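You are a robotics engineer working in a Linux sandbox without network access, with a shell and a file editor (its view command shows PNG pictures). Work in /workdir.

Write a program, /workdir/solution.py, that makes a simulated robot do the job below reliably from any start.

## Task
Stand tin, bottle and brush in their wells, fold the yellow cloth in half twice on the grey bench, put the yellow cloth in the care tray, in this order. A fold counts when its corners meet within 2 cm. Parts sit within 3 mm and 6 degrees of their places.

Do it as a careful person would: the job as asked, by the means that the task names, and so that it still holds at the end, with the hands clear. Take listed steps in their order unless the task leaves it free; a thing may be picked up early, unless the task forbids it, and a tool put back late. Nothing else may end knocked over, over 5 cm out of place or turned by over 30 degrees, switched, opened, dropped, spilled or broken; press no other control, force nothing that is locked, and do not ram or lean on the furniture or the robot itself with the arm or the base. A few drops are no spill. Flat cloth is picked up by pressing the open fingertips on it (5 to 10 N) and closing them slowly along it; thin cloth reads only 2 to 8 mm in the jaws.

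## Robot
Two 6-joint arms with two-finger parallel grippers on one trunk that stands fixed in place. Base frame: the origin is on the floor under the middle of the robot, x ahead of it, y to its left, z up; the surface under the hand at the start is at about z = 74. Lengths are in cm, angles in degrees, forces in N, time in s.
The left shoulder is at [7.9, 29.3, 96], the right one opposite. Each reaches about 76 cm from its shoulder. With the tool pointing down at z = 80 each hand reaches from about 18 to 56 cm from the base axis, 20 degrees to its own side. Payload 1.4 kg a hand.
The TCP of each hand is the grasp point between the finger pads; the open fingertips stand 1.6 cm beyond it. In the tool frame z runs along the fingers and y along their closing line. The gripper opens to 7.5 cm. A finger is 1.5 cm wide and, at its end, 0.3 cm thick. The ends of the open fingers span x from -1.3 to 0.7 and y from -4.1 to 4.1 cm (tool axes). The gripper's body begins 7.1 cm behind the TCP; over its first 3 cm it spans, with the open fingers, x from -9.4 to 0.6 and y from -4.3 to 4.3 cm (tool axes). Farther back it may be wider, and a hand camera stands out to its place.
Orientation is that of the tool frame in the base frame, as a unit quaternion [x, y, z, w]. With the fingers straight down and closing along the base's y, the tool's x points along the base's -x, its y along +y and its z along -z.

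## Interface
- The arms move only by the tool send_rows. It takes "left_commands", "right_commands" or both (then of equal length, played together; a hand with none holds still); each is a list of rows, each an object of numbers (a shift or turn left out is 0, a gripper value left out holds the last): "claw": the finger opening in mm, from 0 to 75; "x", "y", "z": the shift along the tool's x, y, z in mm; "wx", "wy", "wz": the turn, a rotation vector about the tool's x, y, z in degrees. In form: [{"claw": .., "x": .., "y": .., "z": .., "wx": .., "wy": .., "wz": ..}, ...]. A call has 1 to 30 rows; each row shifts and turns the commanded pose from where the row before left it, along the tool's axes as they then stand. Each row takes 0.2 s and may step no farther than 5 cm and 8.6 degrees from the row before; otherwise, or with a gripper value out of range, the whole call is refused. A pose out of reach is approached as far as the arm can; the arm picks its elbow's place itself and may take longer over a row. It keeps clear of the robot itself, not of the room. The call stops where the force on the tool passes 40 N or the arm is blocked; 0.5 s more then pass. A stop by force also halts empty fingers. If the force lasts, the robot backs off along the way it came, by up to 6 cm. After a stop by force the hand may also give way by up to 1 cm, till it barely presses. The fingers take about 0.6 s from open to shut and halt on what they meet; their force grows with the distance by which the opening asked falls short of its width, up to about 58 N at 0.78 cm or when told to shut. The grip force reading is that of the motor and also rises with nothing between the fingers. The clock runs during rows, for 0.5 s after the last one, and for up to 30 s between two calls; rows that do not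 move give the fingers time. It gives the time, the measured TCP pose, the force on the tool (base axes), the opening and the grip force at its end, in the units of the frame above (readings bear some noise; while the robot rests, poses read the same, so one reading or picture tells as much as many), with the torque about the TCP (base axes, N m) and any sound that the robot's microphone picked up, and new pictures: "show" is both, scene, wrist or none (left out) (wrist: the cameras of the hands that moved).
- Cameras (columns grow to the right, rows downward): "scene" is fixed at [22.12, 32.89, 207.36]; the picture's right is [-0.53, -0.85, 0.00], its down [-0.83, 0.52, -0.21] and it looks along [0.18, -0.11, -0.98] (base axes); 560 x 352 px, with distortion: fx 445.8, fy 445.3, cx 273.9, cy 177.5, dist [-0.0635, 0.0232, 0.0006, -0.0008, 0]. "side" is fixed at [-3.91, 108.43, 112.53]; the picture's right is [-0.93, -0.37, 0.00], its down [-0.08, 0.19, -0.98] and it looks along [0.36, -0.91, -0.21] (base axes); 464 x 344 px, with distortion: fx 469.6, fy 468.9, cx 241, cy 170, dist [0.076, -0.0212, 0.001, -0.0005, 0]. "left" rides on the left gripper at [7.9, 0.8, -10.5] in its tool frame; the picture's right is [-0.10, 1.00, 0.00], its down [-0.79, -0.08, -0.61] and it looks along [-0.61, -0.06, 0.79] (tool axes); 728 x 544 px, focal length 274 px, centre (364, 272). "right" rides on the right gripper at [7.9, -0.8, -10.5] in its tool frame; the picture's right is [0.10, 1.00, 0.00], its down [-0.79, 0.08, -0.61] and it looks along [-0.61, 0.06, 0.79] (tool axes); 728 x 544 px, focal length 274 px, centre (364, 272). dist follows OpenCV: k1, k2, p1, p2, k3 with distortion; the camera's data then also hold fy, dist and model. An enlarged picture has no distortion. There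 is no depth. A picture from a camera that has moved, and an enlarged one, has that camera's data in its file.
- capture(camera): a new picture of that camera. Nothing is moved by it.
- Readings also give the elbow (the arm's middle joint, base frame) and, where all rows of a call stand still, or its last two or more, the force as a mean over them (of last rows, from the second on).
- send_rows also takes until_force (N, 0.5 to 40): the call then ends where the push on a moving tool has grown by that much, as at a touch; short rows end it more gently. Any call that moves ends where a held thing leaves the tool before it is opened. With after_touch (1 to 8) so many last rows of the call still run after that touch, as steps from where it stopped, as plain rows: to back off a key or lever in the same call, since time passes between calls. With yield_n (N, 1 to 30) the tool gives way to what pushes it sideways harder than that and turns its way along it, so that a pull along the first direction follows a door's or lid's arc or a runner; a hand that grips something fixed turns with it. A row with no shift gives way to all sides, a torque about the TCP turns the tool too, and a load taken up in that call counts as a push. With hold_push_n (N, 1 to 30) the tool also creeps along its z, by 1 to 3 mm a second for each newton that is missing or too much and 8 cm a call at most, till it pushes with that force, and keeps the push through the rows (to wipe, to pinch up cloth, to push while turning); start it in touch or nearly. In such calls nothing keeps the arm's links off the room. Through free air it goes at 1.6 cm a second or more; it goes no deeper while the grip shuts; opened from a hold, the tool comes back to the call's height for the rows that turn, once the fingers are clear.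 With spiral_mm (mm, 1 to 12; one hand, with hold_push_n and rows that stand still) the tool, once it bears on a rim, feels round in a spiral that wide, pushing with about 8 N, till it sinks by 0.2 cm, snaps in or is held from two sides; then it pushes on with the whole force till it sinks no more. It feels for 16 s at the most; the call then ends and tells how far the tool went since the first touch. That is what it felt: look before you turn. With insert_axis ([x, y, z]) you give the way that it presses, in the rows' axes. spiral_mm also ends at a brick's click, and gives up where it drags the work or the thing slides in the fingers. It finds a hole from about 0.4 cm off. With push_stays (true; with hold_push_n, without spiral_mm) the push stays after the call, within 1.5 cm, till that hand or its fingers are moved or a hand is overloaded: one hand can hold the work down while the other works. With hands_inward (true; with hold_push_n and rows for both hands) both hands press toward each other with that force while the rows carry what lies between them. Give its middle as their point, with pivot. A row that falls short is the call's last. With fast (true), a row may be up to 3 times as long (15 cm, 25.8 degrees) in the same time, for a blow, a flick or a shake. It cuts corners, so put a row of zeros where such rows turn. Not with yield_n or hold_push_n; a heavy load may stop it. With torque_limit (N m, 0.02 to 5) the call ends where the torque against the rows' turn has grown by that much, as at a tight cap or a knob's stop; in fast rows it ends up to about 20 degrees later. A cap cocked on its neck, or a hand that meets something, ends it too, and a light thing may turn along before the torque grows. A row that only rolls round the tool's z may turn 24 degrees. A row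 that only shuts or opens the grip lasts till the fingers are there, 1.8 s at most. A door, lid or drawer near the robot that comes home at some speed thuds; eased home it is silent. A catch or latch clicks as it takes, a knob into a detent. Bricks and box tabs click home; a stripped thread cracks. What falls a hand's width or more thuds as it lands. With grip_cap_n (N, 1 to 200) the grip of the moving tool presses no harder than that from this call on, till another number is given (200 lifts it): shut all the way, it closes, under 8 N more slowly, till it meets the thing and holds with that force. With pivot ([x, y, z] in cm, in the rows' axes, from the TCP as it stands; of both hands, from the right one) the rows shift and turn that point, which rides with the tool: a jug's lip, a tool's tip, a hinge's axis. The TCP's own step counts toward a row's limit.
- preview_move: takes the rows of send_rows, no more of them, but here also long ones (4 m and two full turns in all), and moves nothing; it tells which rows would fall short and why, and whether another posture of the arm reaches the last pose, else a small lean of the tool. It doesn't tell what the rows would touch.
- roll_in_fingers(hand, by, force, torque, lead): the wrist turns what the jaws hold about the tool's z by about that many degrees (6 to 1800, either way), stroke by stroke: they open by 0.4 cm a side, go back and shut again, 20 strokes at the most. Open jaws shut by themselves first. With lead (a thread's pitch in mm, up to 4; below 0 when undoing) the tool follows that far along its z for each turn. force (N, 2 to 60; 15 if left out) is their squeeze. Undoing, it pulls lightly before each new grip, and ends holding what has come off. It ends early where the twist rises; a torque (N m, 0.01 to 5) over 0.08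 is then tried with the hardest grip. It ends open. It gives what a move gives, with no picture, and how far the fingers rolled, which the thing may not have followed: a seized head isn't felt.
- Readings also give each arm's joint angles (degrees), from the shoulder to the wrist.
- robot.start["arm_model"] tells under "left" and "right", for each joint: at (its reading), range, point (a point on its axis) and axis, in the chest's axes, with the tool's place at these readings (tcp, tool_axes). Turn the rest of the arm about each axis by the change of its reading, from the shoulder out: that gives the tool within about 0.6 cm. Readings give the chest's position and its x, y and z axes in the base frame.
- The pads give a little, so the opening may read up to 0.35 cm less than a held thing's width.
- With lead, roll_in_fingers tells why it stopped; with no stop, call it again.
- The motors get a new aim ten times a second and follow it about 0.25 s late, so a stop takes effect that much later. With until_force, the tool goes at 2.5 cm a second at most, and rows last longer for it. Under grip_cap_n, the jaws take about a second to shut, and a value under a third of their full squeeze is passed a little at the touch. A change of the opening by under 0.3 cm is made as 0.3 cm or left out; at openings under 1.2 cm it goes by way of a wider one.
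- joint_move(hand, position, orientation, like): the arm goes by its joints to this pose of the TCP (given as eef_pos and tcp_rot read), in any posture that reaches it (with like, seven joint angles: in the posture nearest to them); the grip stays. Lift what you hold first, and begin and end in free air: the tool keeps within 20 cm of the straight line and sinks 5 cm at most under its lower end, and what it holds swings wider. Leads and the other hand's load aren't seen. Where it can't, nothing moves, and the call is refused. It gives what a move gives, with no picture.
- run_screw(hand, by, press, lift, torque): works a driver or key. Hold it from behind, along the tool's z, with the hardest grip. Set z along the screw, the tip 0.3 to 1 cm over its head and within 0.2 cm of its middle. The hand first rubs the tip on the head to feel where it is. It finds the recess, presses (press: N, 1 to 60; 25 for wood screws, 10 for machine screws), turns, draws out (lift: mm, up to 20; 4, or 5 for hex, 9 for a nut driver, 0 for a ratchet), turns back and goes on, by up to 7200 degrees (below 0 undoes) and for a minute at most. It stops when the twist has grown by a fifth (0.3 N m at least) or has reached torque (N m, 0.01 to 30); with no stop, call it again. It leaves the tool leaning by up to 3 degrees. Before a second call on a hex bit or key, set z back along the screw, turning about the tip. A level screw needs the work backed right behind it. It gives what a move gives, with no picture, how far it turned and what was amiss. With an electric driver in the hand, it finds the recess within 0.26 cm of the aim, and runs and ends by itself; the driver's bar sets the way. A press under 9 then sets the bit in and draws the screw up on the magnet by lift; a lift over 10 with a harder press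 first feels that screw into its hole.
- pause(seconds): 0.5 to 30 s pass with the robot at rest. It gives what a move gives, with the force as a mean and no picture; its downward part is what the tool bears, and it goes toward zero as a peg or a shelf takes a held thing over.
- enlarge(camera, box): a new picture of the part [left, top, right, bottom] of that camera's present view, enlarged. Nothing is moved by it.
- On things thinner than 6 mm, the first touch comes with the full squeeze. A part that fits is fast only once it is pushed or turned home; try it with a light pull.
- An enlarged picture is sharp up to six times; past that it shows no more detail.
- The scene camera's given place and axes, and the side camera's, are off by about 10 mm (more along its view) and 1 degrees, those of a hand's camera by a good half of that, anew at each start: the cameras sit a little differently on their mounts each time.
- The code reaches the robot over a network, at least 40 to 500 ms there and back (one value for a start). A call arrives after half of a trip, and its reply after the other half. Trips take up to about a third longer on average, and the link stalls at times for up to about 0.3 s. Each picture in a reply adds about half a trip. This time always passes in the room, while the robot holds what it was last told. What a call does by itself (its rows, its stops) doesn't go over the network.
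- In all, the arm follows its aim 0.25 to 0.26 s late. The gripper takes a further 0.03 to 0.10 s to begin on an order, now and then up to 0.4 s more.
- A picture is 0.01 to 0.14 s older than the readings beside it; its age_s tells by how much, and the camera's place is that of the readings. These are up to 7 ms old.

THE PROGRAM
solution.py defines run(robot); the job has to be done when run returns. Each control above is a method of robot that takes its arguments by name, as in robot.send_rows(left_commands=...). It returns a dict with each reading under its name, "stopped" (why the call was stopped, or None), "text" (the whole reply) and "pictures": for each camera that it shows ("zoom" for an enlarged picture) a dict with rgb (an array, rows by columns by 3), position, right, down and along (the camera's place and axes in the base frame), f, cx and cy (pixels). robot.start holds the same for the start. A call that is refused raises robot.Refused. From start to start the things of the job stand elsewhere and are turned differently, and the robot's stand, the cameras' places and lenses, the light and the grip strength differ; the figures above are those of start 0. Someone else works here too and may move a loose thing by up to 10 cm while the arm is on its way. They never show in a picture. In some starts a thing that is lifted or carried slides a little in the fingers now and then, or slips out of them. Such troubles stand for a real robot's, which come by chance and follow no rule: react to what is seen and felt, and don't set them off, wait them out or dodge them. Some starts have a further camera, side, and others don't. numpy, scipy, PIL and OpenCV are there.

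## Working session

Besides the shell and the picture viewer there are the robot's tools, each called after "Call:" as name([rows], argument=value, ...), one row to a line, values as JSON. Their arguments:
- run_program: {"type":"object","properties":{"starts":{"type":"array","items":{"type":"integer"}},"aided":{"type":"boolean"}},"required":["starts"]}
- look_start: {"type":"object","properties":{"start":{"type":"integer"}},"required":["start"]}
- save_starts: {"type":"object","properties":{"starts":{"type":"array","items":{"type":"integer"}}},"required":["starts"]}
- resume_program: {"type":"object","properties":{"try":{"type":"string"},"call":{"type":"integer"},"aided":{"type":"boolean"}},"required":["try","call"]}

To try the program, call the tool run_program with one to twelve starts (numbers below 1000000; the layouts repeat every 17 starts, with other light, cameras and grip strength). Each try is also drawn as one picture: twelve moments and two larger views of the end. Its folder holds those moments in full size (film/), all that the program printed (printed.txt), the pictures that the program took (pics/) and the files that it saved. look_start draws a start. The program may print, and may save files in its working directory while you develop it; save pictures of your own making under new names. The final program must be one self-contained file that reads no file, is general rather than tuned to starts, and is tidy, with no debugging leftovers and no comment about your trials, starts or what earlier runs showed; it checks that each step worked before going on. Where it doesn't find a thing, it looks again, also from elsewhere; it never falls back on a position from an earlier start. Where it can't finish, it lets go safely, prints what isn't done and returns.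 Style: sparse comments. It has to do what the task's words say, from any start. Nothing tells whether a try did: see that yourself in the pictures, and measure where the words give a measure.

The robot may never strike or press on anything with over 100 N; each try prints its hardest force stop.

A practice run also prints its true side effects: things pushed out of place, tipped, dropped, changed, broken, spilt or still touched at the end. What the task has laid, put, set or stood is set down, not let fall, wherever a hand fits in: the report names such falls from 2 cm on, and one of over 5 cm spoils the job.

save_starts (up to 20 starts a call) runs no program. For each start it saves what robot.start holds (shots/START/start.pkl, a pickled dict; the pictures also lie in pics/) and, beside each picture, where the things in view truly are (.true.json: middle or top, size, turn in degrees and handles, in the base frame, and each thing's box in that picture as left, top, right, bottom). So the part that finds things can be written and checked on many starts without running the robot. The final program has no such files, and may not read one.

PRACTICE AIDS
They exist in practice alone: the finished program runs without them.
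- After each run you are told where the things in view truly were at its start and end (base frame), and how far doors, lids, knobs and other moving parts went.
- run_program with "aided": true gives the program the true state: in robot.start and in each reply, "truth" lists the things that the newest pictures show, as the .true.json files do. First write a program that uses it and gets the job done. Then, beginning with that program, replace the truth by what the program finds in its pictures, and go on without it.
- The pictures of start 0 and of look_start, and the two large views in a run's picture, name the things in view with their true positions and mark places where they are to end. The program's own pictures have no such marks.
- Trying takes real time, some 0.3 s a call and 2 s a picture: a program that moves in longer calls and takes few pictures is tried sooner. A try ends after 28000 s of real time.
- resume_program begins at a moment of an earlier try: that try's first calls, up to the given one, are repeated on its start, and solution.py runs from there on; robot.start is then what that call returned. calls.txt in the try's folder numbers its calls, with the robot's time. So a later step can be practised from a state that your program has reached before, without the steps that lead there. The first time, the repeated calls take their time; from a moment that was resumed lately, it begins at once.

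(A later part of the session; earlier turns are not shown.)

```bash
cd /workdir; ls; wc -l src/*.py dev/*.py; ls runs | tail -5
```

```text
bak
dev
insp.py
m_left0.png
m_left1.png
m_right0.png
m_right1.png
m_scene0.png
m_scene1.png
pics
runs
shots
solution.py
src
start0
t.png
t2.png
   101 src/a_geometry.py
   161 src/b_pictures.py
    73 src/c_tray.py
   204 src/d_arm.py
   198 src/e_rig.py
   120 src/f_parts.py
   265 src/g_handling.py
    76 src/h_cloth.py
   103 dev/base.py
   111 dev/cl0.py
   139 dev/cl1.py
   101 dev/cl2.py
   173 dev/cl3.py
    83 dev/cl4.py
    93 dev/cl5.py
   108 dev/cl6.py
    79 dev/cl7.py
    64 dev/cl8.py
    58 dev/dbg.py
    83 dev/fit0.py
     4 dev/last.py
    23 dev/ld.py
    84 dev/lib0.py
    13 dev/mont.py
    52 dev/p1.py
    42 dev/p2.py
    16 dev/pick.py
    21 dev/pnp0.py
     6 dev/t1.py
    20 dev/t10.py
    43 dev/t11.py
    21 dev/t12.py
    13 dev/t13.py
    18 dev/t14.py
    10 dev/t15.py
    16 dev/t16.py
    14 dev/t17.py
    14 dev/t18.py
     9 dev/t19.py
    12 dev/t2.py
    47 dev/t20.py
    14 dev/t21.py
    12 dev/t22.py
    10 dev/t23.py
    13 dev/t24.py
     9 dev/t25.py
    16 dev/t3.py
    21 dev/t4.py
    26 dev/t5.py
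    33 dev/t6.py
    11 dev/t7.py
     8 dev/t8.py
    37 dev/t9.py
    14 dev/v1.py
    16 dev/v2.py
    39 dev/v3.py
    20 dev/v4.py
    21 dev/x1.py
     9 dev/x10.py
    25 dev/x11.py
     8 dev/x12.py
     8 dev/x13.py
    10 dev/x14.py
     9 dev/x15.py
    15 dev/x16.py
    30 dev/x2.py
    62 dev/x3.py
    12 dev/x4.py
    14 dev/x5.py
    12 dev/x6.py
    20 dev/x7.py
    10 dev/x8.py
    18 dev/x9.py
  3473 total
032_start3
032_start4
032_start6
032_start8
032_start9
```

```bash
cd /workdir; cat src/a_geometry.py src/d_arm.py src/e_rig.py
```

```text
"""Stands tin, bottle and brush in their wells, folds the cloth twice and lays it in the tray.

Lengths are in cm and angles in degrees. Poses are 4x4 matrices in a frame in which the bench is
level at BENCH. The cameras and the arms are calibrated against the tray while the program runs.
"""
import cv2
import numpy as np
from scipy.ndimage import map_coordinates
from scipy.optimize import least_squares
from scipy.spatial.transform import Rotation

BENCH = 74.0
UP = np.array([0.0, 0.0, 1.0])


class Unfinished(Exception):
    """A step could not be done."""


# ---------------------------------------------------------------- geometry

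def turn(vector):
    return cv2.Rodrigues(np.radians(np.asarray(vector, float)))[0]


def turn_vector(matrix):
    return Rotation.from_matrix(matrix).as_rotvec(degrees=True)


def frame(rotation=np.eye(3), place=(0, 0, 0)):
    pose = np.eye(4)
    pose[:3, :3], pose[:3, 3] = rotation, place
    return pose


def inverse(pose):
    return frame(pose[:3, :3].T, -pose[:3, :3].T @ pose[:3, 3])


def apply(pose, points):
    return np.asarray(points, float) @ pose[:3, :3].T + pose[:3, 3]


def about(pivot, change):
    """A turn by change[:3] about the pivot, then a shift by change[3:]."""
    rotation = turn(change[:3])
    return frame(rotation, pivot - rotation @ pivot + change[3:])


def change_of(pivot, pose):
    return np.r_[turn_vector(pose[:3, :3]), apply(pose, pivot) - pivot]


def shifted(pose, shift):
    return frame(place=shift) @ pose


def between(first, second, share):
    rotation = first[:3, :3] @ turn(share * turn_vector(first[:3, :3].T @ second[:3, :3]))
    return frame(rotation, first[:3, 3] + share * (second[:3, 3] - first[:3, 3]))


def flat(x, y, yaw=0.0, z=BENCH):
    return frame(turn([0, 0, yaw]), [x, y, z])


def on_bench(point, height=0.0):
    return np.r_[point[:2], BENCH + height]


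def pointing(yaw, lean=0.0):
    """The tool's rotation with the fingers down, leaning forward about their closing line."""
    return turn([0, 0, yaw]) @ turn([0, -lean, 0]) @ np.diag([-1.0, 1.0, -1.0])


def bearing(vector):
    return float(np.degrees(np.arctan2(vector[1], vector[0])))


def heading(angle):
    return np.array([np.cos(np.radians(angle)), np.sin(np.radians(angle))])


def wrap(angle, period=360.0):
    return (angle + period / 2) % period - period / 2


def norm(vector):
    return float(np.linalg.norm(vector))


def unit(vectors):
    vectors = np.asarray(vectors, float)
    return vectors / np.maximum(np.linalg.norm(vectors, axis=-1, keepdims=True), 1e-9)


def nearest_rotation(matrix):
    left, _, right = np.linalg.svd(matrix)
    return left @ right


# ---------------------------------------------------------------- the arms

FINGERTIP = np.array([0.1, 0.0, 1.6])
FINGER_BACK = np.array([[0.65, 0.31, 1.3], [0.64, 0.74, -1.1], [0.65, 2.355, -5.0]])
FINGER_FRONT = np.array([[-0.74, 0, 1.3], [-1.98, 0, -0.2], [-3.12, 0, -2.2], [-4.03, 0, -3.6]])
FINGER_END = np.array([[0.64, 0.1, 1.6], [0.64, 0.2, 1.6]])
MOUNT_DOUBT = np.array([0.5, 0.5, 0.5, 0.35, 0.35, 0.9])


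def tip_pose(point, rotation):
    """The tool pose that puts the middle of the fingertips at this point."""
    return frame(rotation, np.asarray(point) - rotation @ FINGERTIP)


def tip_of(pose):
    return apply(pose, FINGERTIP)


def finger_edges(opening):
    model = []
    for side in (-1, 1):
        mirror = np.array([1, side, 1])
        for line, outward, count in ((FINGER_BACK, (0, 1, 0), 9), (FINGER_FRONT, (0, -1, 0), 4), (FINGER_END, UP, 4)):
            line = (line + [0, opening / 2, 0]) * mirror
            for start, end in zip(line, line[1:]):
                points = np.linspace(start, end, count + 2)[1:-1]
                model.append(edges(points, unit(end - start), outward * mirror, (0.15, 0.15, 0.15)))
    return np.concatenate(model)


def hand_blocks(opening):
    """Convex pieces that cover the gripper, in the tool's frame."""
    blocks = [np.array([[x, y, z] for x in (-9.5, 0.9) for y in (-6.3, 6.3) for z in (-5.4, -14)])]
    tip = [[0.85, -0.15, 1.8], [0.85, 0.5, 1.8], [-0.8, -0.15, 1.8], [-0.8, 0.5, 1.8]]
    waist = [[0.85, -0.15, -1.1], [0.85, 0.95, -1.1], [-2.8, -0.15, -1.1], [-2.8, 0.95, -1.1]]
    root = [[0.85, -0.15, -6.0], [0.85, 3.0, -6.0], [-6.2, -0.15, -6.0], [-6.2, 3.0, -6.0]]
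    for piece in (tip + waist, waist + root):
        blocks += [(np.array(piece) + [0, opening / 2, 0]) * [1, side, 1] for side in (-1, 1)]
    return blocks


class Arm:
    """One arm's geometry, and how its true pose differs from the pose that it reads."""

    # Joint offsets, the base's turn and shift, and the camera's turn and shift on its mount.
    USUAL = np.r_[np.zeros(6), 0.1, -0.7, 0.1, 0, 0, -0.2, np.zeros(6)]
    DOUBT = np.r_[0.5, 0.6, 0.6, 4.0, 2.0, 3.0, 0.25, 0.6, 1.5, 3.0, 3.0, 0.6]
    PLAY = np.array([0.15, 0.15, 0.15, 0.2, 0.2, 0.2])
    SAG = np.array([0, 0, 0, 0.07, 0.1, 0])
    # How far each joint stays behind its aim by friction.
    LAG = np.array([0.15, 1.1, 0.65, 0.55, 0.65, 0.5])

    def __init__(self, name, start):
        self.name, self.side = name, 1.0 if name == "left" else -1.0
        self.foot = np.array(start["arm_model"][name]["point"][0]) + start["chest position"]
        self.shoulder_height = start["arm_model"][name]["point"][1][2] + start["chest position"][2]
        self.update(start)
        self.restart(self.read)
        self.mount = inverse(self.read) @ stated_pose(start["pictures"][name])
        self.errors = self.USUAL.copy()
        self.mount_guess, self.mount_weight = np.zeros(6), np.diag(1 / MOUNT_DOUBT)
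        self.sightings = []

    def update(self, reply):
        self.read = frame(Rotation.from_quat(reply[self.name + "_tcp_rot"]).as_matrix(), reply[self.name + "_eef_pos"])
        self.opening = reply[self.name + "_grip_width"]
        self.force = np.array(reply[self.name + "_ft_force"])
        self.torque = np.array(reply[self.name + "_ft_torque"])

    def restart(self, read, sure=True):
        """Takes the robot's aim to be this pose. The goal is where the reading is meant to be."""
        self.aim, self.goal, self.lead, self.sure = read, read, np.zeros(6), sure

    def joints(self, pose):
        """The six joints' angles, axes and places for a tool pose as read."""
        wrist, along = apply(pose, [-4.43, 0, -16.6]), pose[:3, 2]
        swing = bearing(wrist - self.foot)
        ahead, across = np.r_[heading(swing), 0], np.r_[heading(swing + 90), 0]
        nose = unit(np.cross(along, across))
        knuckle = wrist + 7.4 * np.cross(nose, across)
        shoulder = np.r_[self.foot[:2] + 2.0 * ahead[:2], self.shoulder_height]
        out, up = (knuckle - shoulder) @ ahead, knuckle[2] - shoulder[2]
        bend = np.arccos(np.clip((out ** 2 + up ** 2 - 26.4 ** 2 - 25.22 ** 2) / (2 * 26.4 * 25.22), -1, 1))
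        lift = np.arctan2(out, up) - np.arctan2(25.22 * np.sin(bend), 26.4 + 25.22 * np.cos(bend))
        elbow = shoulder + 26.4 * (np.sin(lift) * ahead + np.cos(lift) * UP)
        pitch = np.arctan2(-nose[2], nose @ ahead) + np.pi - lift - bend
        roll = np.arctan2(-pose[:3, 0] @ np.cross(nose, along), -pose[:3, 0] @ nose)
        angles = np.degrees([np.radians(swing), lift, bend, pitch, np.arcsin(along @ across), roll])
        angles += [0, 0, 13.76, -13.76, 0, 0]
        return angles, [UP, across, across, across, nose, -along], [self.foot, shoulder, elbow, knuckle, wrist, wrist]

    def angles(self, pose):
        return self.joints(pose)[0]

    def turned(self, pose, angles, sag=np.zeros(6)):
        """The pose after the joints have turned by these angles, and given way to the hand's weight."""
        _, axes, places = self.joints(pose)
        weight, total = apply(pose, [-4.2, 0, -12.5]), np.eye(4)
        for axis, place, angle, give in zip(axes, places, angles, sag):
            lever = weight - place
            total = total @ about(place, np.r_[axis * (angle + give * (lever[0] * axis[1] - lever[1] * axis[0])), 0, 0, 0])
        return total @ pose

    def as_true(self, read, errors):
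        return about(self.foot, errors[6:12]) @ self.turned(read, errors[:6], self.SAG)

    @property
    def pose(self):
        return self.as_true(self.read, self.errors)

    @property
    def camera_on_tool(self):
        return self.mount @ about(np.zeros(3), self.errors[12:])

    def as_read(self, pose):
        read = pose
        for _ in range(3):
            read = read @ inverse(self.as_true(read, self.errors)) @ pose
        return frame(nearest_rotation(read[:3, :3]), read[:3, 3])

    def reaches(self, pose, margin=1.0):
        swing, lift, bend, pitch, yaw, roll = self.angles(self.as_read(pose))
        return (22 + 14 * margin < bend < 174 - 6 * margin and abs(pitch) < 87 - 5 * margin
                and abs(roll) < 116 - 8 * margin and abs(yaw) < 60 and lift > -40 and abs(swing) < 100)

    def aim_for(self, pose):
        """The aim that brings the tool on to this true pose, each joint being led against its friction."""
        read = self.as_read(pose)
        self.lead = np.clip(self.lead + 4 * (self.angles(read) - self.angles(self.goal)), -self.LAG, self.LAG)
        self.goal = read
        return self.turned(read, self.lead)

    def corrected_aim(self):
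        """The aim that takes out what each joint still misses of the goal."""
        miss = self.angles(self.goal) - self.angles(self.read)
        way = np.sign(miss)
        lead = way * np.clip(way * (self.lead + miss), 0.6 * self.LAG, self.LAG + 1.0)
        self.lead = np.where(np.abs(miss) > 0.1, lead, self.lead)
        return self.turned(self.goal, self.lead)

    def miss(self):
        """How far the tool is from its goal, in cm and in degrees."""
        change = change_of(self.read[:3, 3], self.goal @ inverse(self.read))
        return norm(change[3:]), norm(change[:3])

    def row_to(self, aim):
        step = inverse(self.aim) @ aim
        share = min(1.0, 4.9 / max(norm(step[:3, 3]), 1e-9), 8.5 / max(norm(turn_vector(step[:3, :3])), 1e-9))
        step = between(np.eye(4), step, share)
        self.aim = self.aim @ step
        values = np.r_[10 * step[:3, 3], turn_vector(step[:3, :3])]
        return dict(zip(("x", "y", "z", "wx", "wy", "wz"), values.round(4).tolist()))

    def arc_to(self, pose):
        """The path to a pose along which all joints turn evenly."""
        angles = self.angles(self.as_read(pose)) - self.angles(self.goal)
        return [self.as_true(self.turned(self.goal, share * angles), self.errors) for share in (0.2, 0.4, 0.6, 0.8)] + [pose]

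    def toward(self, place):
        return bearing(np.asarray(place)[:2] - self.foot[:2])

    def fit_fingers(self, view, opening):
        """Finds the camera's place on its mount from the outline of the fingers."""
        view.pose = np.eye(4)
        model, pivot = finger_edges(opening), self.mount[:3, 3]
        fits = []
        for x, y, z in np.mgrid[-0.5:0.6:0.5, -0.5:0.6:0.5, -1.4:1.5:1.4].reshape(3, -1).T:
            guess = inverse(self.mount @ frame(place=[x, y, z]))
            fits.append(Fit(view, guess, lambda eye: model, [0.6] * 3 + [1.0] * 3, (14, 9, 6, 4, 3, 3), pivot))
        best = max(fits, key=lambda fit: fit.hits)
        if best.share < 0.6:
            return False
        self.mount_guess = change_of(np.zeros(3), inverse(self.mount) @ inverse(best.pose))
        self.mount_weight = np.diag(1 / np.array([0.2, 0.3, 0.3, 0.06, 0.06, 0.08]))
        self.calibrate()
        return True

    def add_sighting(self, read, camera, fit, guess, pivot):
        """Notes where a fit of the tray puts the camera at this reading."""
        _, axes, places = self.joints(read)
        to_tray = inverse(guess)
        play = np.array([change_of(pivot, to_tray @ about(place, np.r_[axis * angle, 0, 0, 0]) @ guess)
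                         for axis, place, angle in zip(axes, places, self.PLAY)])
        spread = np.linalg.inv(fit.information + 1e-3 * np.eye(6)) + play.T @ play + 0.03 ** 2 * np.eye(6)
        self.sightings.append((read, camera, guess, pivot, np.linalg.cholesky(np.linalg.inv(spread)).T))
        self.calibrate()

    def calibrate(self):
        def misses(errors):
            on_tool = self.mount @ about(np.zeros(3), errors[12:])
            out = [(errors - self.USUAL)[:12] / self.DOUBT, self.mount_weight @ (errors[12:] - self.mount_guess)]
            for read, camera, tray, pivot, weight in self.sightings[:6] + self.sightings[6:][-6:]:
                expected = self.as_true(read, errors) @ on_tool
                out.append(weight @ change_of(pivot, inverse(tray) @ expected @ inverse(camera) @ tray))
            return np.concatenate(out)

        self.errors = least_squares(misses, self.errors, loss="soft_l1", f_scale=2.5, max_nfev=4).x


def stated_pose(picture):
    axes = np.array([picture["right"], picture["down"], picture["along"]], float).T
    return frame(nearest_rotation(axes), picture["position"])


# ---------------------------------------------------------------- moving and looking

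class Rig:
    """The robot, moved along paths of true poses."""

    def __init__(self, robot):
        self.robot = robot
        self.arms = self.left, self.right = Arm("left", robot.start), Arm("right", robot.start)
        self.tray = self.overhead = None

    def note(self, reply):
        for arm in self.arms:
            arm.update(reply)

    def play(self, aims, openings=None, **options):
        """Sends the arms through their aims and openings, row by row. Returns why it stopped, or None."""
        for first in range(0, len(next(iter(aims.values()))), 30):
            commands = {}
            for arm, poses in aims.items():
                rows = [arm.row_to(pose) for pose in poses[first:first + 30]]
                for row, opening in zip(rows, (openings or {}).get(arm, [])[first:]):
                    row["claw"] = round(10 * float(opening), 2)
                commands[arm.name + "_commands"] = rows
            reply = self.robot.send_rows(**commands, **options)
            self.note(reply)
            if reply["stopped"]:
                for arm in aims:
                    arm.restart(arm.read)
                return reply["stopped"]
        return None

    def move(self, paths, step=3.0, rest=3, opening=None, **options):
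        """Moves the arms in step along straight lines through their lists of poses."""
        aims = {arm: [] for arm in paths}
        last = {arm: arm.as_true(arm.goal, arm.errors) for arm in paths}
        for poses in zip(*paths.values()):
            changes = [inverse(last[arm]) @ pose for arm, pose in zip(paths, poses)]
            count = max(max(norm(c[:3, 3]) / step, norm(turn_vector(c[:3, :3])) / 6.5) for c in changes)
            for arm, pose in zip(paths, poses):
                shares = np.linspace(0, 1, int(count) + 2)[1:]
                aims[arm] += [arm.aim_for(between(last[arm], pose, share)) for share in shares]
                last[arm] = pose
        aims = {arm: poses + poses[-1:] * rest for arm, poses in aims.items()}
        return self.play(aims, None if opening is None else {arm: [opening] for arm in paths}, **options)

    def settle(self, arms, near=0.15, level=0.35, tries=4):
        """Brings the tools to their goals, to so many cm and degrees."""
        for _ in range(tries):
            off = [arm for arm in arms if (np.array(arm.miss()) > (near, level)).any()]
            if not off or self.play({arm: [arm.corrected_aim()] * 3 for arm in off}):
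                break

    def grip(self, arms, openings, **options):
        """Sets the fingers to these openings, one after the other."""
        return self.play({arm: [arm.aim] * len(openings) for arm in arms}, {arm: openings for arm in arms}, **options)

    def jump(self, arm, pose):
        """Goes through free air by the joints, which also makes the robot's aim known."""
        read = arm.as_read(pose)
        swing, lift, bend, pitch, yaw, roll = arm.angles(read)
        like = [-arm.side * swing, lift, 0.0, bend, pitch, 90 + arm.side * yaw, arm.side * roll]
        try:
            self.note(self.robot.joint_move(hand=arm.name, position=read[:3, 3].tolist(), like=[float(a) for a in like],
                                            orientation=Rotation.from_matrix(read[:3, :3]).as_quat().tolist()))
        except self.robot.Refused:
            self.move({arm: arm.arc_to(pose)}, step=4.0)
            return
        arm.restart(read)
        self.play({arm: [read] * 2})

    def look(self, arm):
        view = View(self.robot.capture(camera=arm.name)["pictures"][arm.name], arm.pose @ arm.camera_on_tool)
        for block in hand_blocks(arm.opening):
            view.hide(block, arm.pose)
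        return view

    def overview(self, middle, half):
        """An enlarged view, from the scene camera, of the bench around a place."""
        picture, pose = self.overhead
        whole = View(picture, pose)
        around = whole.pixels(middle + half * np.c_[heading(np.arange(0, 360, 30)).T, np.zeros(12)])
        box = np.r_[np.clip(around.min(0), 0, whole.size - 20), np.clip(around.max(0), 20, whole.size)]
        return View(self.robot.enlarge(camera="scene", box=[int(v) for v in box])["pictures"]["zoom"], pose)

    def sight_tray(self, arm, view):
        """Calibrates the arm on the tray in this view, and corrects the view's pose."""
        eye = apply(inverse(self.tray), view.pose[:3, 3])
        doubt = np.array([4.0, 4.0, 4.0, 2.5, 2.5, 1.2]) / (1 + len(arm.sightings[:5]))
        guess = self.tray if len(arm.sightings) > 4 else align_tray(view, self.tray, eye, doubt)
        fit = Fit(view, guess, tray_edges, [2, 2, 2, 1, 1, 1], (12, 8, 5, 3, 3), eye)
        if fit.hits < 120 or fit.share < 0.45:
            return False
        view.pose = self.tray @ inverse(fit.pose) @ view.pose
        arm.add_sighting(arm.read, view.pose, fit, self.tray, eye)
        return True


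def within_reach(arm, place, yaw, lean, roll=0.0):
    """The pose nearest to this one that the arm reaches, by leaning more or else staying short."""
    inward = unit(np.r_[arm.foot[:2] - place[:2], 0])
    for short in np.arange(0, 40, 2.0):
        for extra in np.arange(0, max(36 - lean, 1), 5.0):
            pose = frame(pointing(yaw, lean + extra) @ turn([roll, 0, 0]), place + short * inward)
            if arm.reaches(pose):
                return pose
    raise Unfinished("no pose within the %s arm's reach" % arm.name)


def carried(arm, rotation, point):
    """The pose with the fingertips at this point that leans least from this rotation to be in reach."""
    axis = np.r_[heading(arm.toward(point) + 90), 0]
    for margin in (1.0, 0.2):
        for lean in sorted(np.arange(-20, 51, 2.5), key=lambda lean: abs(lean - 0.1)):
            pose = tip_pose(point, turn(-lean * axis) @ rotation)
            if arm.reaches(pose, margin):
                return pose
    raise Unfinished("a place is out of the %s arm's reach" % arm.name)


def park(rig, arm):
    swing = 70 if arm is rig.left else -35
    pose = frame(pointing(swing, 10), np.r_[arm.foot[:2] + 23 * heading(swing), BENCH + 22])
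    if norm(arm.pose[:3, 3] - pose[:3, 3]) > 4:
        rig.jump(arm, pose)


def locate_tray(rig):
    for attempt in range(3):
        picture = rig.robot.capture(camera="scene")["pictures"]["scene"]
        matrix = np.array([[picture["f"], 0, picture["cx"]], [0, picture.get("fy", picture["f"]), picture["cy"]], [0, 0, 1]])
        square = np.array([matrix[0], [0, picture["f"], picture["cy"]], matrix[2]])
        straight = cv2.undistort(np.asarray(picture["rgb"]), matrix, np.array(picture.get("dist", np.zeros(5))), None, square)
        view = View(dict(picture, rgb=straight), stated_pose(picture))
        fit = Fit(view, search_tray(view), tray_edges, [1, 1, 3, 1, 1, 1], (5, 4, 3, 2, 2))
        if fit.share > 0.3:
            rig.tray = flat(*fit.pose[:2, 3], bearing(fit.pose[:3, 0]))
            rig.overhead = picture, rig.tray @ inverse(fit.pose) @ view.pose
            return
        for arm in rig.arms:
            park(rig, arm)
    raise Unfinished("the tray was not found")


def find_tray_again(rig):
    for arm in rig.arms:
        park(rig, arm)
    view = rig.overview(rig.tray[:3, 3], 35)
    fit = Fit(view, search_tray(view), tray_edges, [0.3, 0.3, 3, 1, 1, 0.2], (9, 6, 4, 3, 3))
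    if fit.share < 0.3:
        raise Unfinished("the tray was not found")
    rig.tray = flat(*fit.pose[:2, 3], bearing(fit.pose[:3, 0]))


def tray_in(rig, view):
    """The tray's pose as a hand's camera sees it from close by, or None."""
    eye = apply(inverse(rig.tray), view.pose[:3, 3])

    def best_from(guess):
        starts = [guess @ flat(*step * axis, 0, 0) for axis in np.eye(2) for step in (-1.2, -0.6, 0.6, 1.2)] + [guess]
        return max((Fit(view, start, tray_edges, [0.7, 0.7, 1, 0.5, 0.5, 0.3], (12, 8, 5, 3, 3), eye) for start in starts),
                   key=lambda fit: fit.hits)

    fit = best_from(rig.tray)
    if fit.share < 0.75:
        guess = align_tray(view, rig.tray, np.zeros(3), np.array([0.2, 0.2, 4, 2, 2, 0.1]))
        fit = max(fit, best_from(guess), key=lambda fit: fit.hits)
    if fit.hits < 40 or fit.share < 0.55:
        return None
    if norm((fit.pose - rig.tray)[:2, 3]) > 0.9:
        rig.tray = flat(*fit.pose[:2, 3], bearing(fit.pose[:3, 0]))
    return fit.pose


# Poses for calibration: the tool's place from the tray's middle, its yaw, lean and roll.
SURVEY = {
    "right": [(-8, -5, 20, 10, 25, 0), (-5, -12, 15, 65, 15, 8), (4, -6, 15, 5, 25, -8), (-6, 4, 15, -35, 20, 0),
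              (-12, -8, 14, 15, 35, 0), (0, -6, 14, -10, 0, 0), (-4, -6, 17, 40, 30, -6), (-8, -2, 15, -15, 20, 8)],
    "left": [(-6, 8, 20, -55, 30, 0), (-12, 10, 14, -30, 35, 8), (2, 12, 14, -100, 25, -8), (-14, -2, 15, 0, 25, 0),
             (-2, 22, 12, -85, 30, 0), (-12, 16, 11, -10, 5, 0), (-6, 10, 16, -70, 30, 6), (-10, 6, 14, -20, 25, -6)],
}


def survey(rig, arm):
    """Calibrates an arm from pictures of the tray and of its own fingers."""
    brightest = None
    for x, y, height, yaw, lean, roll in SURVEY[arm.name]:
        rig.jump(arm, within_reach(arm, rig.tray[:3, 3] + [x, y, height], yaw, lean, roll))
        view = rig.look(arm)
        rig.sight_tray(arm, view)
        brightest = view.rgb if brightest is None else np.maximum(brightest, view.rgb)
        if len(arm.sightings) == 6:
            break
    if len(arm.sightings) < 4:
        raise Unfinished("the %s arm could not be calibrated" % arm.name)
    view.rgb, view.hidden = brightest, np.zeros_like(view.hidden)
    arm.fit_fingers(view, arm.opening)
```

```bash
cd /workdir; cat src/b_pictures.py src/c_tray.py src/h_cloth.py
```

```text
# ---------------------------------------------------------------- pictures

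class View:
    """An undistorted picture, its colours scaled so that the bench is white, and its camera's pose."""

    def __init__(self, picture, pose):
        rgb = cv2.GaussianBlur(np.asarray(picture["rgb"], np.float32), (0, 0), 0.8)
        self.rgb = rgb / self.white(rgb)
        self.focal, self.centre = picture["f"], np.array([picture["cx"], picture["cy"]])
        self.size = np.array(rgb.shape[1::-1])
        self.pose = pose
        self.hidden = np.zeros(rgb.shape[:2], np.uint8)

    @staticmethod
    def white(rgb):
        pixels = rgb[::4, ::4].reshape(-1, 3)
        pale = pixels[pixels.min(1) > 0.68 * pixels.max(1)]
        if len(pale) < 50:
            return np.float32(np.percentile(pixels, 90))
        level = pale.mean(1)
        return np.median(pale[level >= 0.7 * np.percentile(level, 97)], 0)

    def pixels(self, points, pose=None):
        """Where points lie in the picture; with a pose they are given in that frame."""
        to_camera = inverse(self.pose) if pose is None else inverse(self.pose) @ pose
        local = apply(to_camera, points)
        return local[..., :2] / np.maximum(local[..., 2:], 0.5) * self.focal + self.centre

    def on_level(self, pixels, z):
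        pixels = np.asarray(pixels, float)
        rays = np.concatenate([(pixels - self.centre) / self.focal, np.ones(pixels.shape[:-1] + (1,))], -1)
        rays = rays @ self.pose[:3, :3].T
        return self.pose[:3, 3] + rays * (z - self.pose[2, 3]) / rays[..., 2:]

    def shows(self, pixels):
        inside = ((pixels > 1) & (pixels < self.size - 2)).all(-1)
        index = np.clip(np.rint(pixels), 0, self.size - 1).astype(int)
        return inside & (self.hidden[index[..., 1], index[..., 0]] == 0)

    def colours(self, pixels):
        where = [pixels[..., 1], pixels[..., 0]]
        return np.stack([map_coordinates(self.rgb[..., k], where, order=1, mode="nearest") for k in range(3)], -1)

    def hide(self, points, pose):
        corners = np.clip(self.pixels(points, pose), -4000, 4000).astype(np.int32)
        cv2.fillConvexPoly(self.hidden, cv2.convexHull(corners), 1)


class Plan:
    """A view redrawn as seen from above; rows run along x and columns along y."""

    def __init__(self, view, low, high, z=BENCH, cell=0.2):
        self.low, self.cell = np.array(low, float), cell
        x, y = np.meshgrid(np.arange(low[0], high[0], cell), np.arange(low[1], high[1], cell), indexing="ij")
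        self.places = np.stack([x, y], -1)
        pixels = view.pixels(np.stack([x, y, np.full_like(x, z)], -1))
        self.rgb, self.seen = view.colours(pixels), view.shows(pixels)

    def place(self, row, column):
        return self.low + self.cell * np.stack([row, column], -1)


def is_brown(rgb):
    red, green, blue = np.moveaxis(rgb, -1, 0)
    return (red > 1.17 * green) & (blue > 0.62 * green) & (green < 0.75)


def is_green(rgb):
    red, green, _ = np.moveaxis(rgb, -1, 0)
    return (green > 1.2 * red) & (green < 0.8)


def is_yellow(rgb):
    red, green, blue = np.moveaxis(rgb, -1, 0)
    return (blue < 0.62 * green) & (red > 0.95 * green) & (red < 1.42 * green) & (green > 0.25)


def edges(points, along, outward, contrast):
    """Rows of edge points: place, direction, outward side, and how the colour rises outward."""
    parts = np.broadcast_arrays(*(np.asarray(a, float) for a in (points, along, outward, contrast)))
    return np.concatenate(parts, -1)


def find_edges(view, pose, model, reach):
    """Looks across each model edge for the nearest strong step in colour."""
    points, along, outward, contrast = np.split(model, 4, axis=1)
    pixels = view.pixels(points, pose)
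    normal = unit(view.pixels(points + 0.01 * along, pose) - pixels)[:, ::-1] * [1, -1]
    normal *= np.sign(((view.pixels(points + 0.01 * outward, pose) - pixels) * normal).sum(1))[:, None]
    steps = np.arange(-reach - 0.5, reach + 0.6, 0.5)
    line = pixels[:, None] + normal[:, None] * steps[None, :, None]
    slope = np.gradient(view.colours(line), axis=1) * 2
    signed = np.einsum("nsc,nc->ns", slope, contrast)
    strength = np.where(contrast.any(1)[:, None], signed, np.linalg.norm(slope, axis=2) / 2)
    peak = (strength[:, 1:-1] >= strength[:, :-2]) & (strength[:, 1:-1] >= strength[:, 2:])
    merit = np.where(peak & view.shows(line)[:, 1:-1], strength[:, 1:-1], 0) / (1 + (steps[1:-1] / reach) ** 2)
    rows, best = np.arange(len(points)), merit.argmax(1) + 1
    before, top, after = (strength[rows, best + k] for k in (-1, 0, 1))
    offset = steps[best] + np.clip(0.25 * (before - after) / np.minimum(before - 2 * top + after, -1e-9), -0.5, 0.5)
    seen = view.shows(pixels)
    return pixels + normal * offset[:, None], normal, seen & (merit.max(1) > 0) & (top > 0.015), seen


class Fit:
    """A model's pose, refined until its edges lie on those of the picture."""

    def __init__(self, view, guess, model_from, doubt, reaches, pivot=np.zeros(3)):
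        """model_from(eye) gives the edges seen from that place in the model's frame. doubt is the
        guess's uncertainty, as a turn about the pivot and a shift, both in the model's frame."""
        change, prior = np.zeros(6), np.diag(1 / np.asarray(doubt, float) ** 2)
        for reach in reaches:
            pose = guess @ about(pivot, change)
            model = model_from(apply(inverse(pose), view.pose[:3, 3]))
            found, normal, usable, seen = find_edges(view, pose, model, reach)
            points, found, normal = model[usable, :3], found[usable], normal[usable]

            def misses(values):
                return ((view.pixels(points, guess @ about(pivot, values)) - found) * normal).sum(1)

            for scale in (reach / 2, reach / 3, reach / 4, reach / 5):
                miss = misses(change)
                slopes = np.array([(misses(change + 1e-3 * axis) - miss) / 1e-3 for axis in np.eye(6)]).T
                weight = 1 / (1 + (miss / scale) ** 2) ** 2 / max(scale, 1.0) ** 2
                self.information = slopes.T @ (slopes * weight[:, None])
                change = change - np.linalg.solve(self.information + prior, slopes.T @ (miss * weight) + prior @ change)
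        self.pose, self.change = guess @ about(pivot, change), change
        self.hits = int((np.abs(misses(change)) < 0.35 * reaches[-1]).sum())
        self.share = self.hits / max(int(seen.sum()), 1)


def circle(radius, count, middle=(0, 0)):
    normals = heading(np.arange(count) * 360 / count).T
    return normals * radius + middle, normals


def rectangle(half, spacing, middle=(0, 0)):
    points, normals = [], []
    for axis in (0, 1):
        run = np.linspace(-1, 1, int(2 * half[1 - axis] / spacing) + 2)[1:-1] * half[1 - axis]
        for sign in (-1, 1):
            normal = sign * np.eye(2)[axis]
            points.append(normal * half[axis] + run[:, None] * np.eye(2)[1 - axis] + middle)
            normals.append(np.tile(normal, (len(run), 1)))
    return np.concatenate(points), np.concatenate(normals)


def level_edges(shape, z, contrast):
    points, normals = shape
    zero = np.zeros(len(points))
    return edges(np.c_[points, zero + z], np.c_[-normals[:, 1], normals[:, 0], zero], np.c_[normals, zero], contrast)


def faces(shape, eye):
    return ((eye[:2] - shape[0]) * shape[1]).sum(1) > 0


def wall_outline(shape, foot, top, eye, contrast):
    """An upright wall's outline: its foot where it faces the eye, else its top."""
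    return level_edges(shape, np.where(faces(shape, eye), foot, top), contrast)


# ---------------------------------------------------------------- the tray

TRAY_HALF, TRAY_TOP, TRAY_FLOOR, WELL_WALL = (10.5, 18.0), 2.4, 0.6, 0.49
TIN_WELL, BOTTLE_WELL, BRUSH_WELL, CLOTH_BAY = (5.71, -10.53), (-4.0, -14.03), (-4.0, -7.41), (0.0, 7.2)
TO_BROWN, TO_PALE = (1.0, -1.0, 0.0), (-0.25, 0.35, 0.35)


def tray_edges(eye):
    model = [wall_outline(rectangle(TRAY_HALF, 0.8), 0, TRAY_TOP, eye, TO_PALE)]
    for outside in (0, 1):
        wall = outside * WELL_WALL
        for (points, normals), top in ((circle(2.89 + wall, 40, TIN_WELL), 1.33),
                                       (circle(1.68 + wall, 28, BOTTLE_WELL), 1.5),
                                       (rectangle((4.62 + wall, 1.72 + wall), 0.6, BRUSH_WELL), 1.3)):
            model.append(wall_outline((points, normals * (2 * outside - 1)), TRAY_FLOOR, top, eye, TO_BROWN))
    return np.concatenate(model)


def beyond_tray(tray, places):
    """How far places lie outside the tray's outline."""
    return (np.abs((places[..., :2] - tray[:2, 3]) @ tray[:2, :2]) - TRAY_HALF).max(-1)


def tray_pattern():
    """Points on and around the tray, with the weights of brown and of green at each."""
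    grid = np.mgrid[-12.5:12.6:1.0, -20.5:20.6:1.0].reshape(2, -1).T
    inside = (np.abs(grid) < TRAY_HALF).all(1)
    rims = np.concatenate([circle(3.15, 20, TIN_WELL)[0], circle(1.95, 12, BOTTLE_WELL)[0],
                           rectangle((4.85, 1.95), 1.0, BRUSH_WELL)[0]])
    points = np.r_[np.c_[grid, np.full(len(grid), 1.5)], np.c_[rims, np.full(len(rims), 1.3)]]
    return (points, np.r_[np.where(inside, 1.0, -3.0), np.zeros(len(rims))],
            np.r_[np.zeros(len(grid)), np.full(len(rims), 2.0)])


def tray_merit(view):
    """A function that tells how well a pose of the tray suits the colours in the view."""
    points, brown_weight, green_weight = tray_pattern()
    brown, green = is_brown(view.rgb), is_green(view.rgb)

    def merit(pose):
        pixels = view.pixels(points, pose)
        seen = view.shows(pixels)
        column, row = np.rint(pixels[seen]).astype(int).T
        return brown_weight[seen] @ brown[row, column] + green_weight[seen] @ green[row, column]

    return merit


def align_tray(view, guess, pivot, doubt):
    """A rough pose of the tray, by a narrowing search around the guess."""
    merit, best = tray_merit(view), np.zeros(6)
    scatter = np.random.default_rng(0).normal(size=(5, 400, 6)) * doubt
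    for scale, changes in zip((1.0, 0.6, 0.35, 0.2, 0.12), scatter):
        best = max(best + scale * np.r_[np.zeros((1, 6)), changes],
                   key=lambda change: merit(guess @ about(pivot, change)) - 2 * norm(change / doubt) ** 2)
    return guess @ about(pivot, best)


def search_tray(view):
    """The tray's rough pose, from a view of the whole bench."""
    plan = Plan(view, (15, -65), (85, 45), BENCH + 1.5, 0.5)
    brown = (is_brown(plan.rgb) & plan.seen).astype(np.float32)
    grid = np.moveaxis(np.mgrid[-24:24.1:0.5, -24:24.1:0.5], 0, -1)
    poses = []
    for yaw in range(-90, 90, 3):
        beyond = (np.abs(grid @ turn([0, 0, yaw])[:2, :2]) - TRAY_HALF).max(-1)
        pattern = np.where(beyond < 0, 1, np.where(beyond < 2.5, -2, 0)).astype(np.float32)
        match = cv2.filter2D(brown, -1, pattern, borderType=cv2.BORDER_CONSTANT)
        place = plan.place(*np.unravel_index(match.argmax(), match.shape))
        poses += [flat(*place, yaw), flat(*place, yaw + 180)]
    return max(poses, key=tray_merit(view))


# ---------------------------------------------------------------- seeing the cloth

def cloth_patches(view):
    """The outlines of the yellow patches on the bench, largest first, without their hidden parts."""
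    mask = (is_yellow(view.rgb) & (view.hidden == 0)).astype(np.uint8)
    contours = cv2.findContours(cv2.morphologyEx(mask, cv2.MORPH_OPEN, np.ones((3, 3), np.uint8)),
                                cv2.RETR_EXTERNAL, cv2.CHAIN_APPROX_NONE)[0]
    blocked = cv2.dilate(np.pad(view.hidden[1:-1, 1:-1], 1, constant_values=1), np.ones((5, 5), np.uint8))
    patches = []
    for pixels in (contour[:, 0] for contour in contours if len(contour) > 40):
        points = view.on_level(pixels, BENCH + 0.15)
        ahead = apply(inverse(view.pose), points)[:, 2] > 0
        if ahead.all() and (np.abs(np.median(points, 0)[:2] - (50, 8)) < (36, 48)).all():
            area = cv2.contourArea(points[:, :2].astype(np.float32))
            patches.append((area, points[blocked[pixels[:, 1], pixels[:, 0]] == 0] * [1, 1, 0] + BENCH * UP))
    return [points for area, points in sorted(patches, key=lambda patch: -patch[0]) if area > 2]


def cloth_outline(view):
    points = np.concatenate(cloth_patches(view) + [np.zeros((0, 3))])
    return points[np.unique(np.rint(points / 0.15), axis=0, return_index=True)[1]]


def fit_side(outline, start, end, width):
    """The straight part of an outline near a line, as a point and a direction, or None."""
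    middle, along = (start + end) / 2, unit(end - start)
    across = np.cross(UP, along)
    run, off = (outline - middle) @ along, (outline - middle) @ across
    near = (np.abs(run) < norm(end - start) / 2) & (np.abs(off) < width)
    run, off = run[near], off[near]
    if len(run) < 12:
        return None
    slopes, offsets = np.mgrid[-0.3:0.31:0.02, -width:width:0.1].reshape(2, -1)
    votes = np.maximum(1 - ((off - slopes[:, None] * run - offsets[:, None]) / 0.35) ** 2, 0).sum(1)
    best = (votes * (1 - np.abs(slopes))).argmax()
    close = np.abs(off - slopes[best] * run - offsets[best]) < 0.4
    if close.sum() < 12 or np.ptp(run[close]) < 2:
        return None
    slope, offset = np.polyfit(run[close], off[close], 1)
    return middle + offset * across, unit(along + slope * across)


def crossing(first, second):
    (point, along), (other, way) = first, second
    return point + along * np.cross(other - point, way)[2] / np.cross(along, way)[2]


def fit_corner(outline, corner, ways, width=2.5, reach=8.0):
    """The outline's corner near this one, whose sides leave it in these two directions, or None."""
    for width in (width, 1.0):
        sides = [fit_side(outline, corner + 0.5 * way, corner + reach * way, width) for way in ways]
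        if any(side is None for side in sides):
            return None
        corner, ways = crossing(*sides), [way for _, way in sides]
    return corner


def cloth_corners(outline):
    """The corners of a four-sided outline: near left, near right, far right, far left."""
    box = cv2.boxPoints(cv2.minAreaRect(outline[:, :2].astype(np.float32))).astype(float)
    box = np.c_[box, np.full(4, BENCH)][np.argsort([(bearing(corner - box.mean(0)) - 90) % 360 for corner in box])]
    sides = [fit_side(outline, start, end, 2.0) or (start, unit(end - start))
             for start, end in zip(box, np.roll(box, -1, 0))]
    return np.array([crossing(sides[k - 1], sides[k]) for k in range(4)])


def find_cloth(rig, middle, half):
    for arm in rig.arms:
        park(rig, arm)
    for middle, half in ((middle, half), (np.array([50, 10, BENCH]), 55)):
        patches = cloth_patches(rig.overview(middle, half))
        if patches:
            return cloth_corners(patches[0])
    raise Unfinished("the cloth was not found")
```

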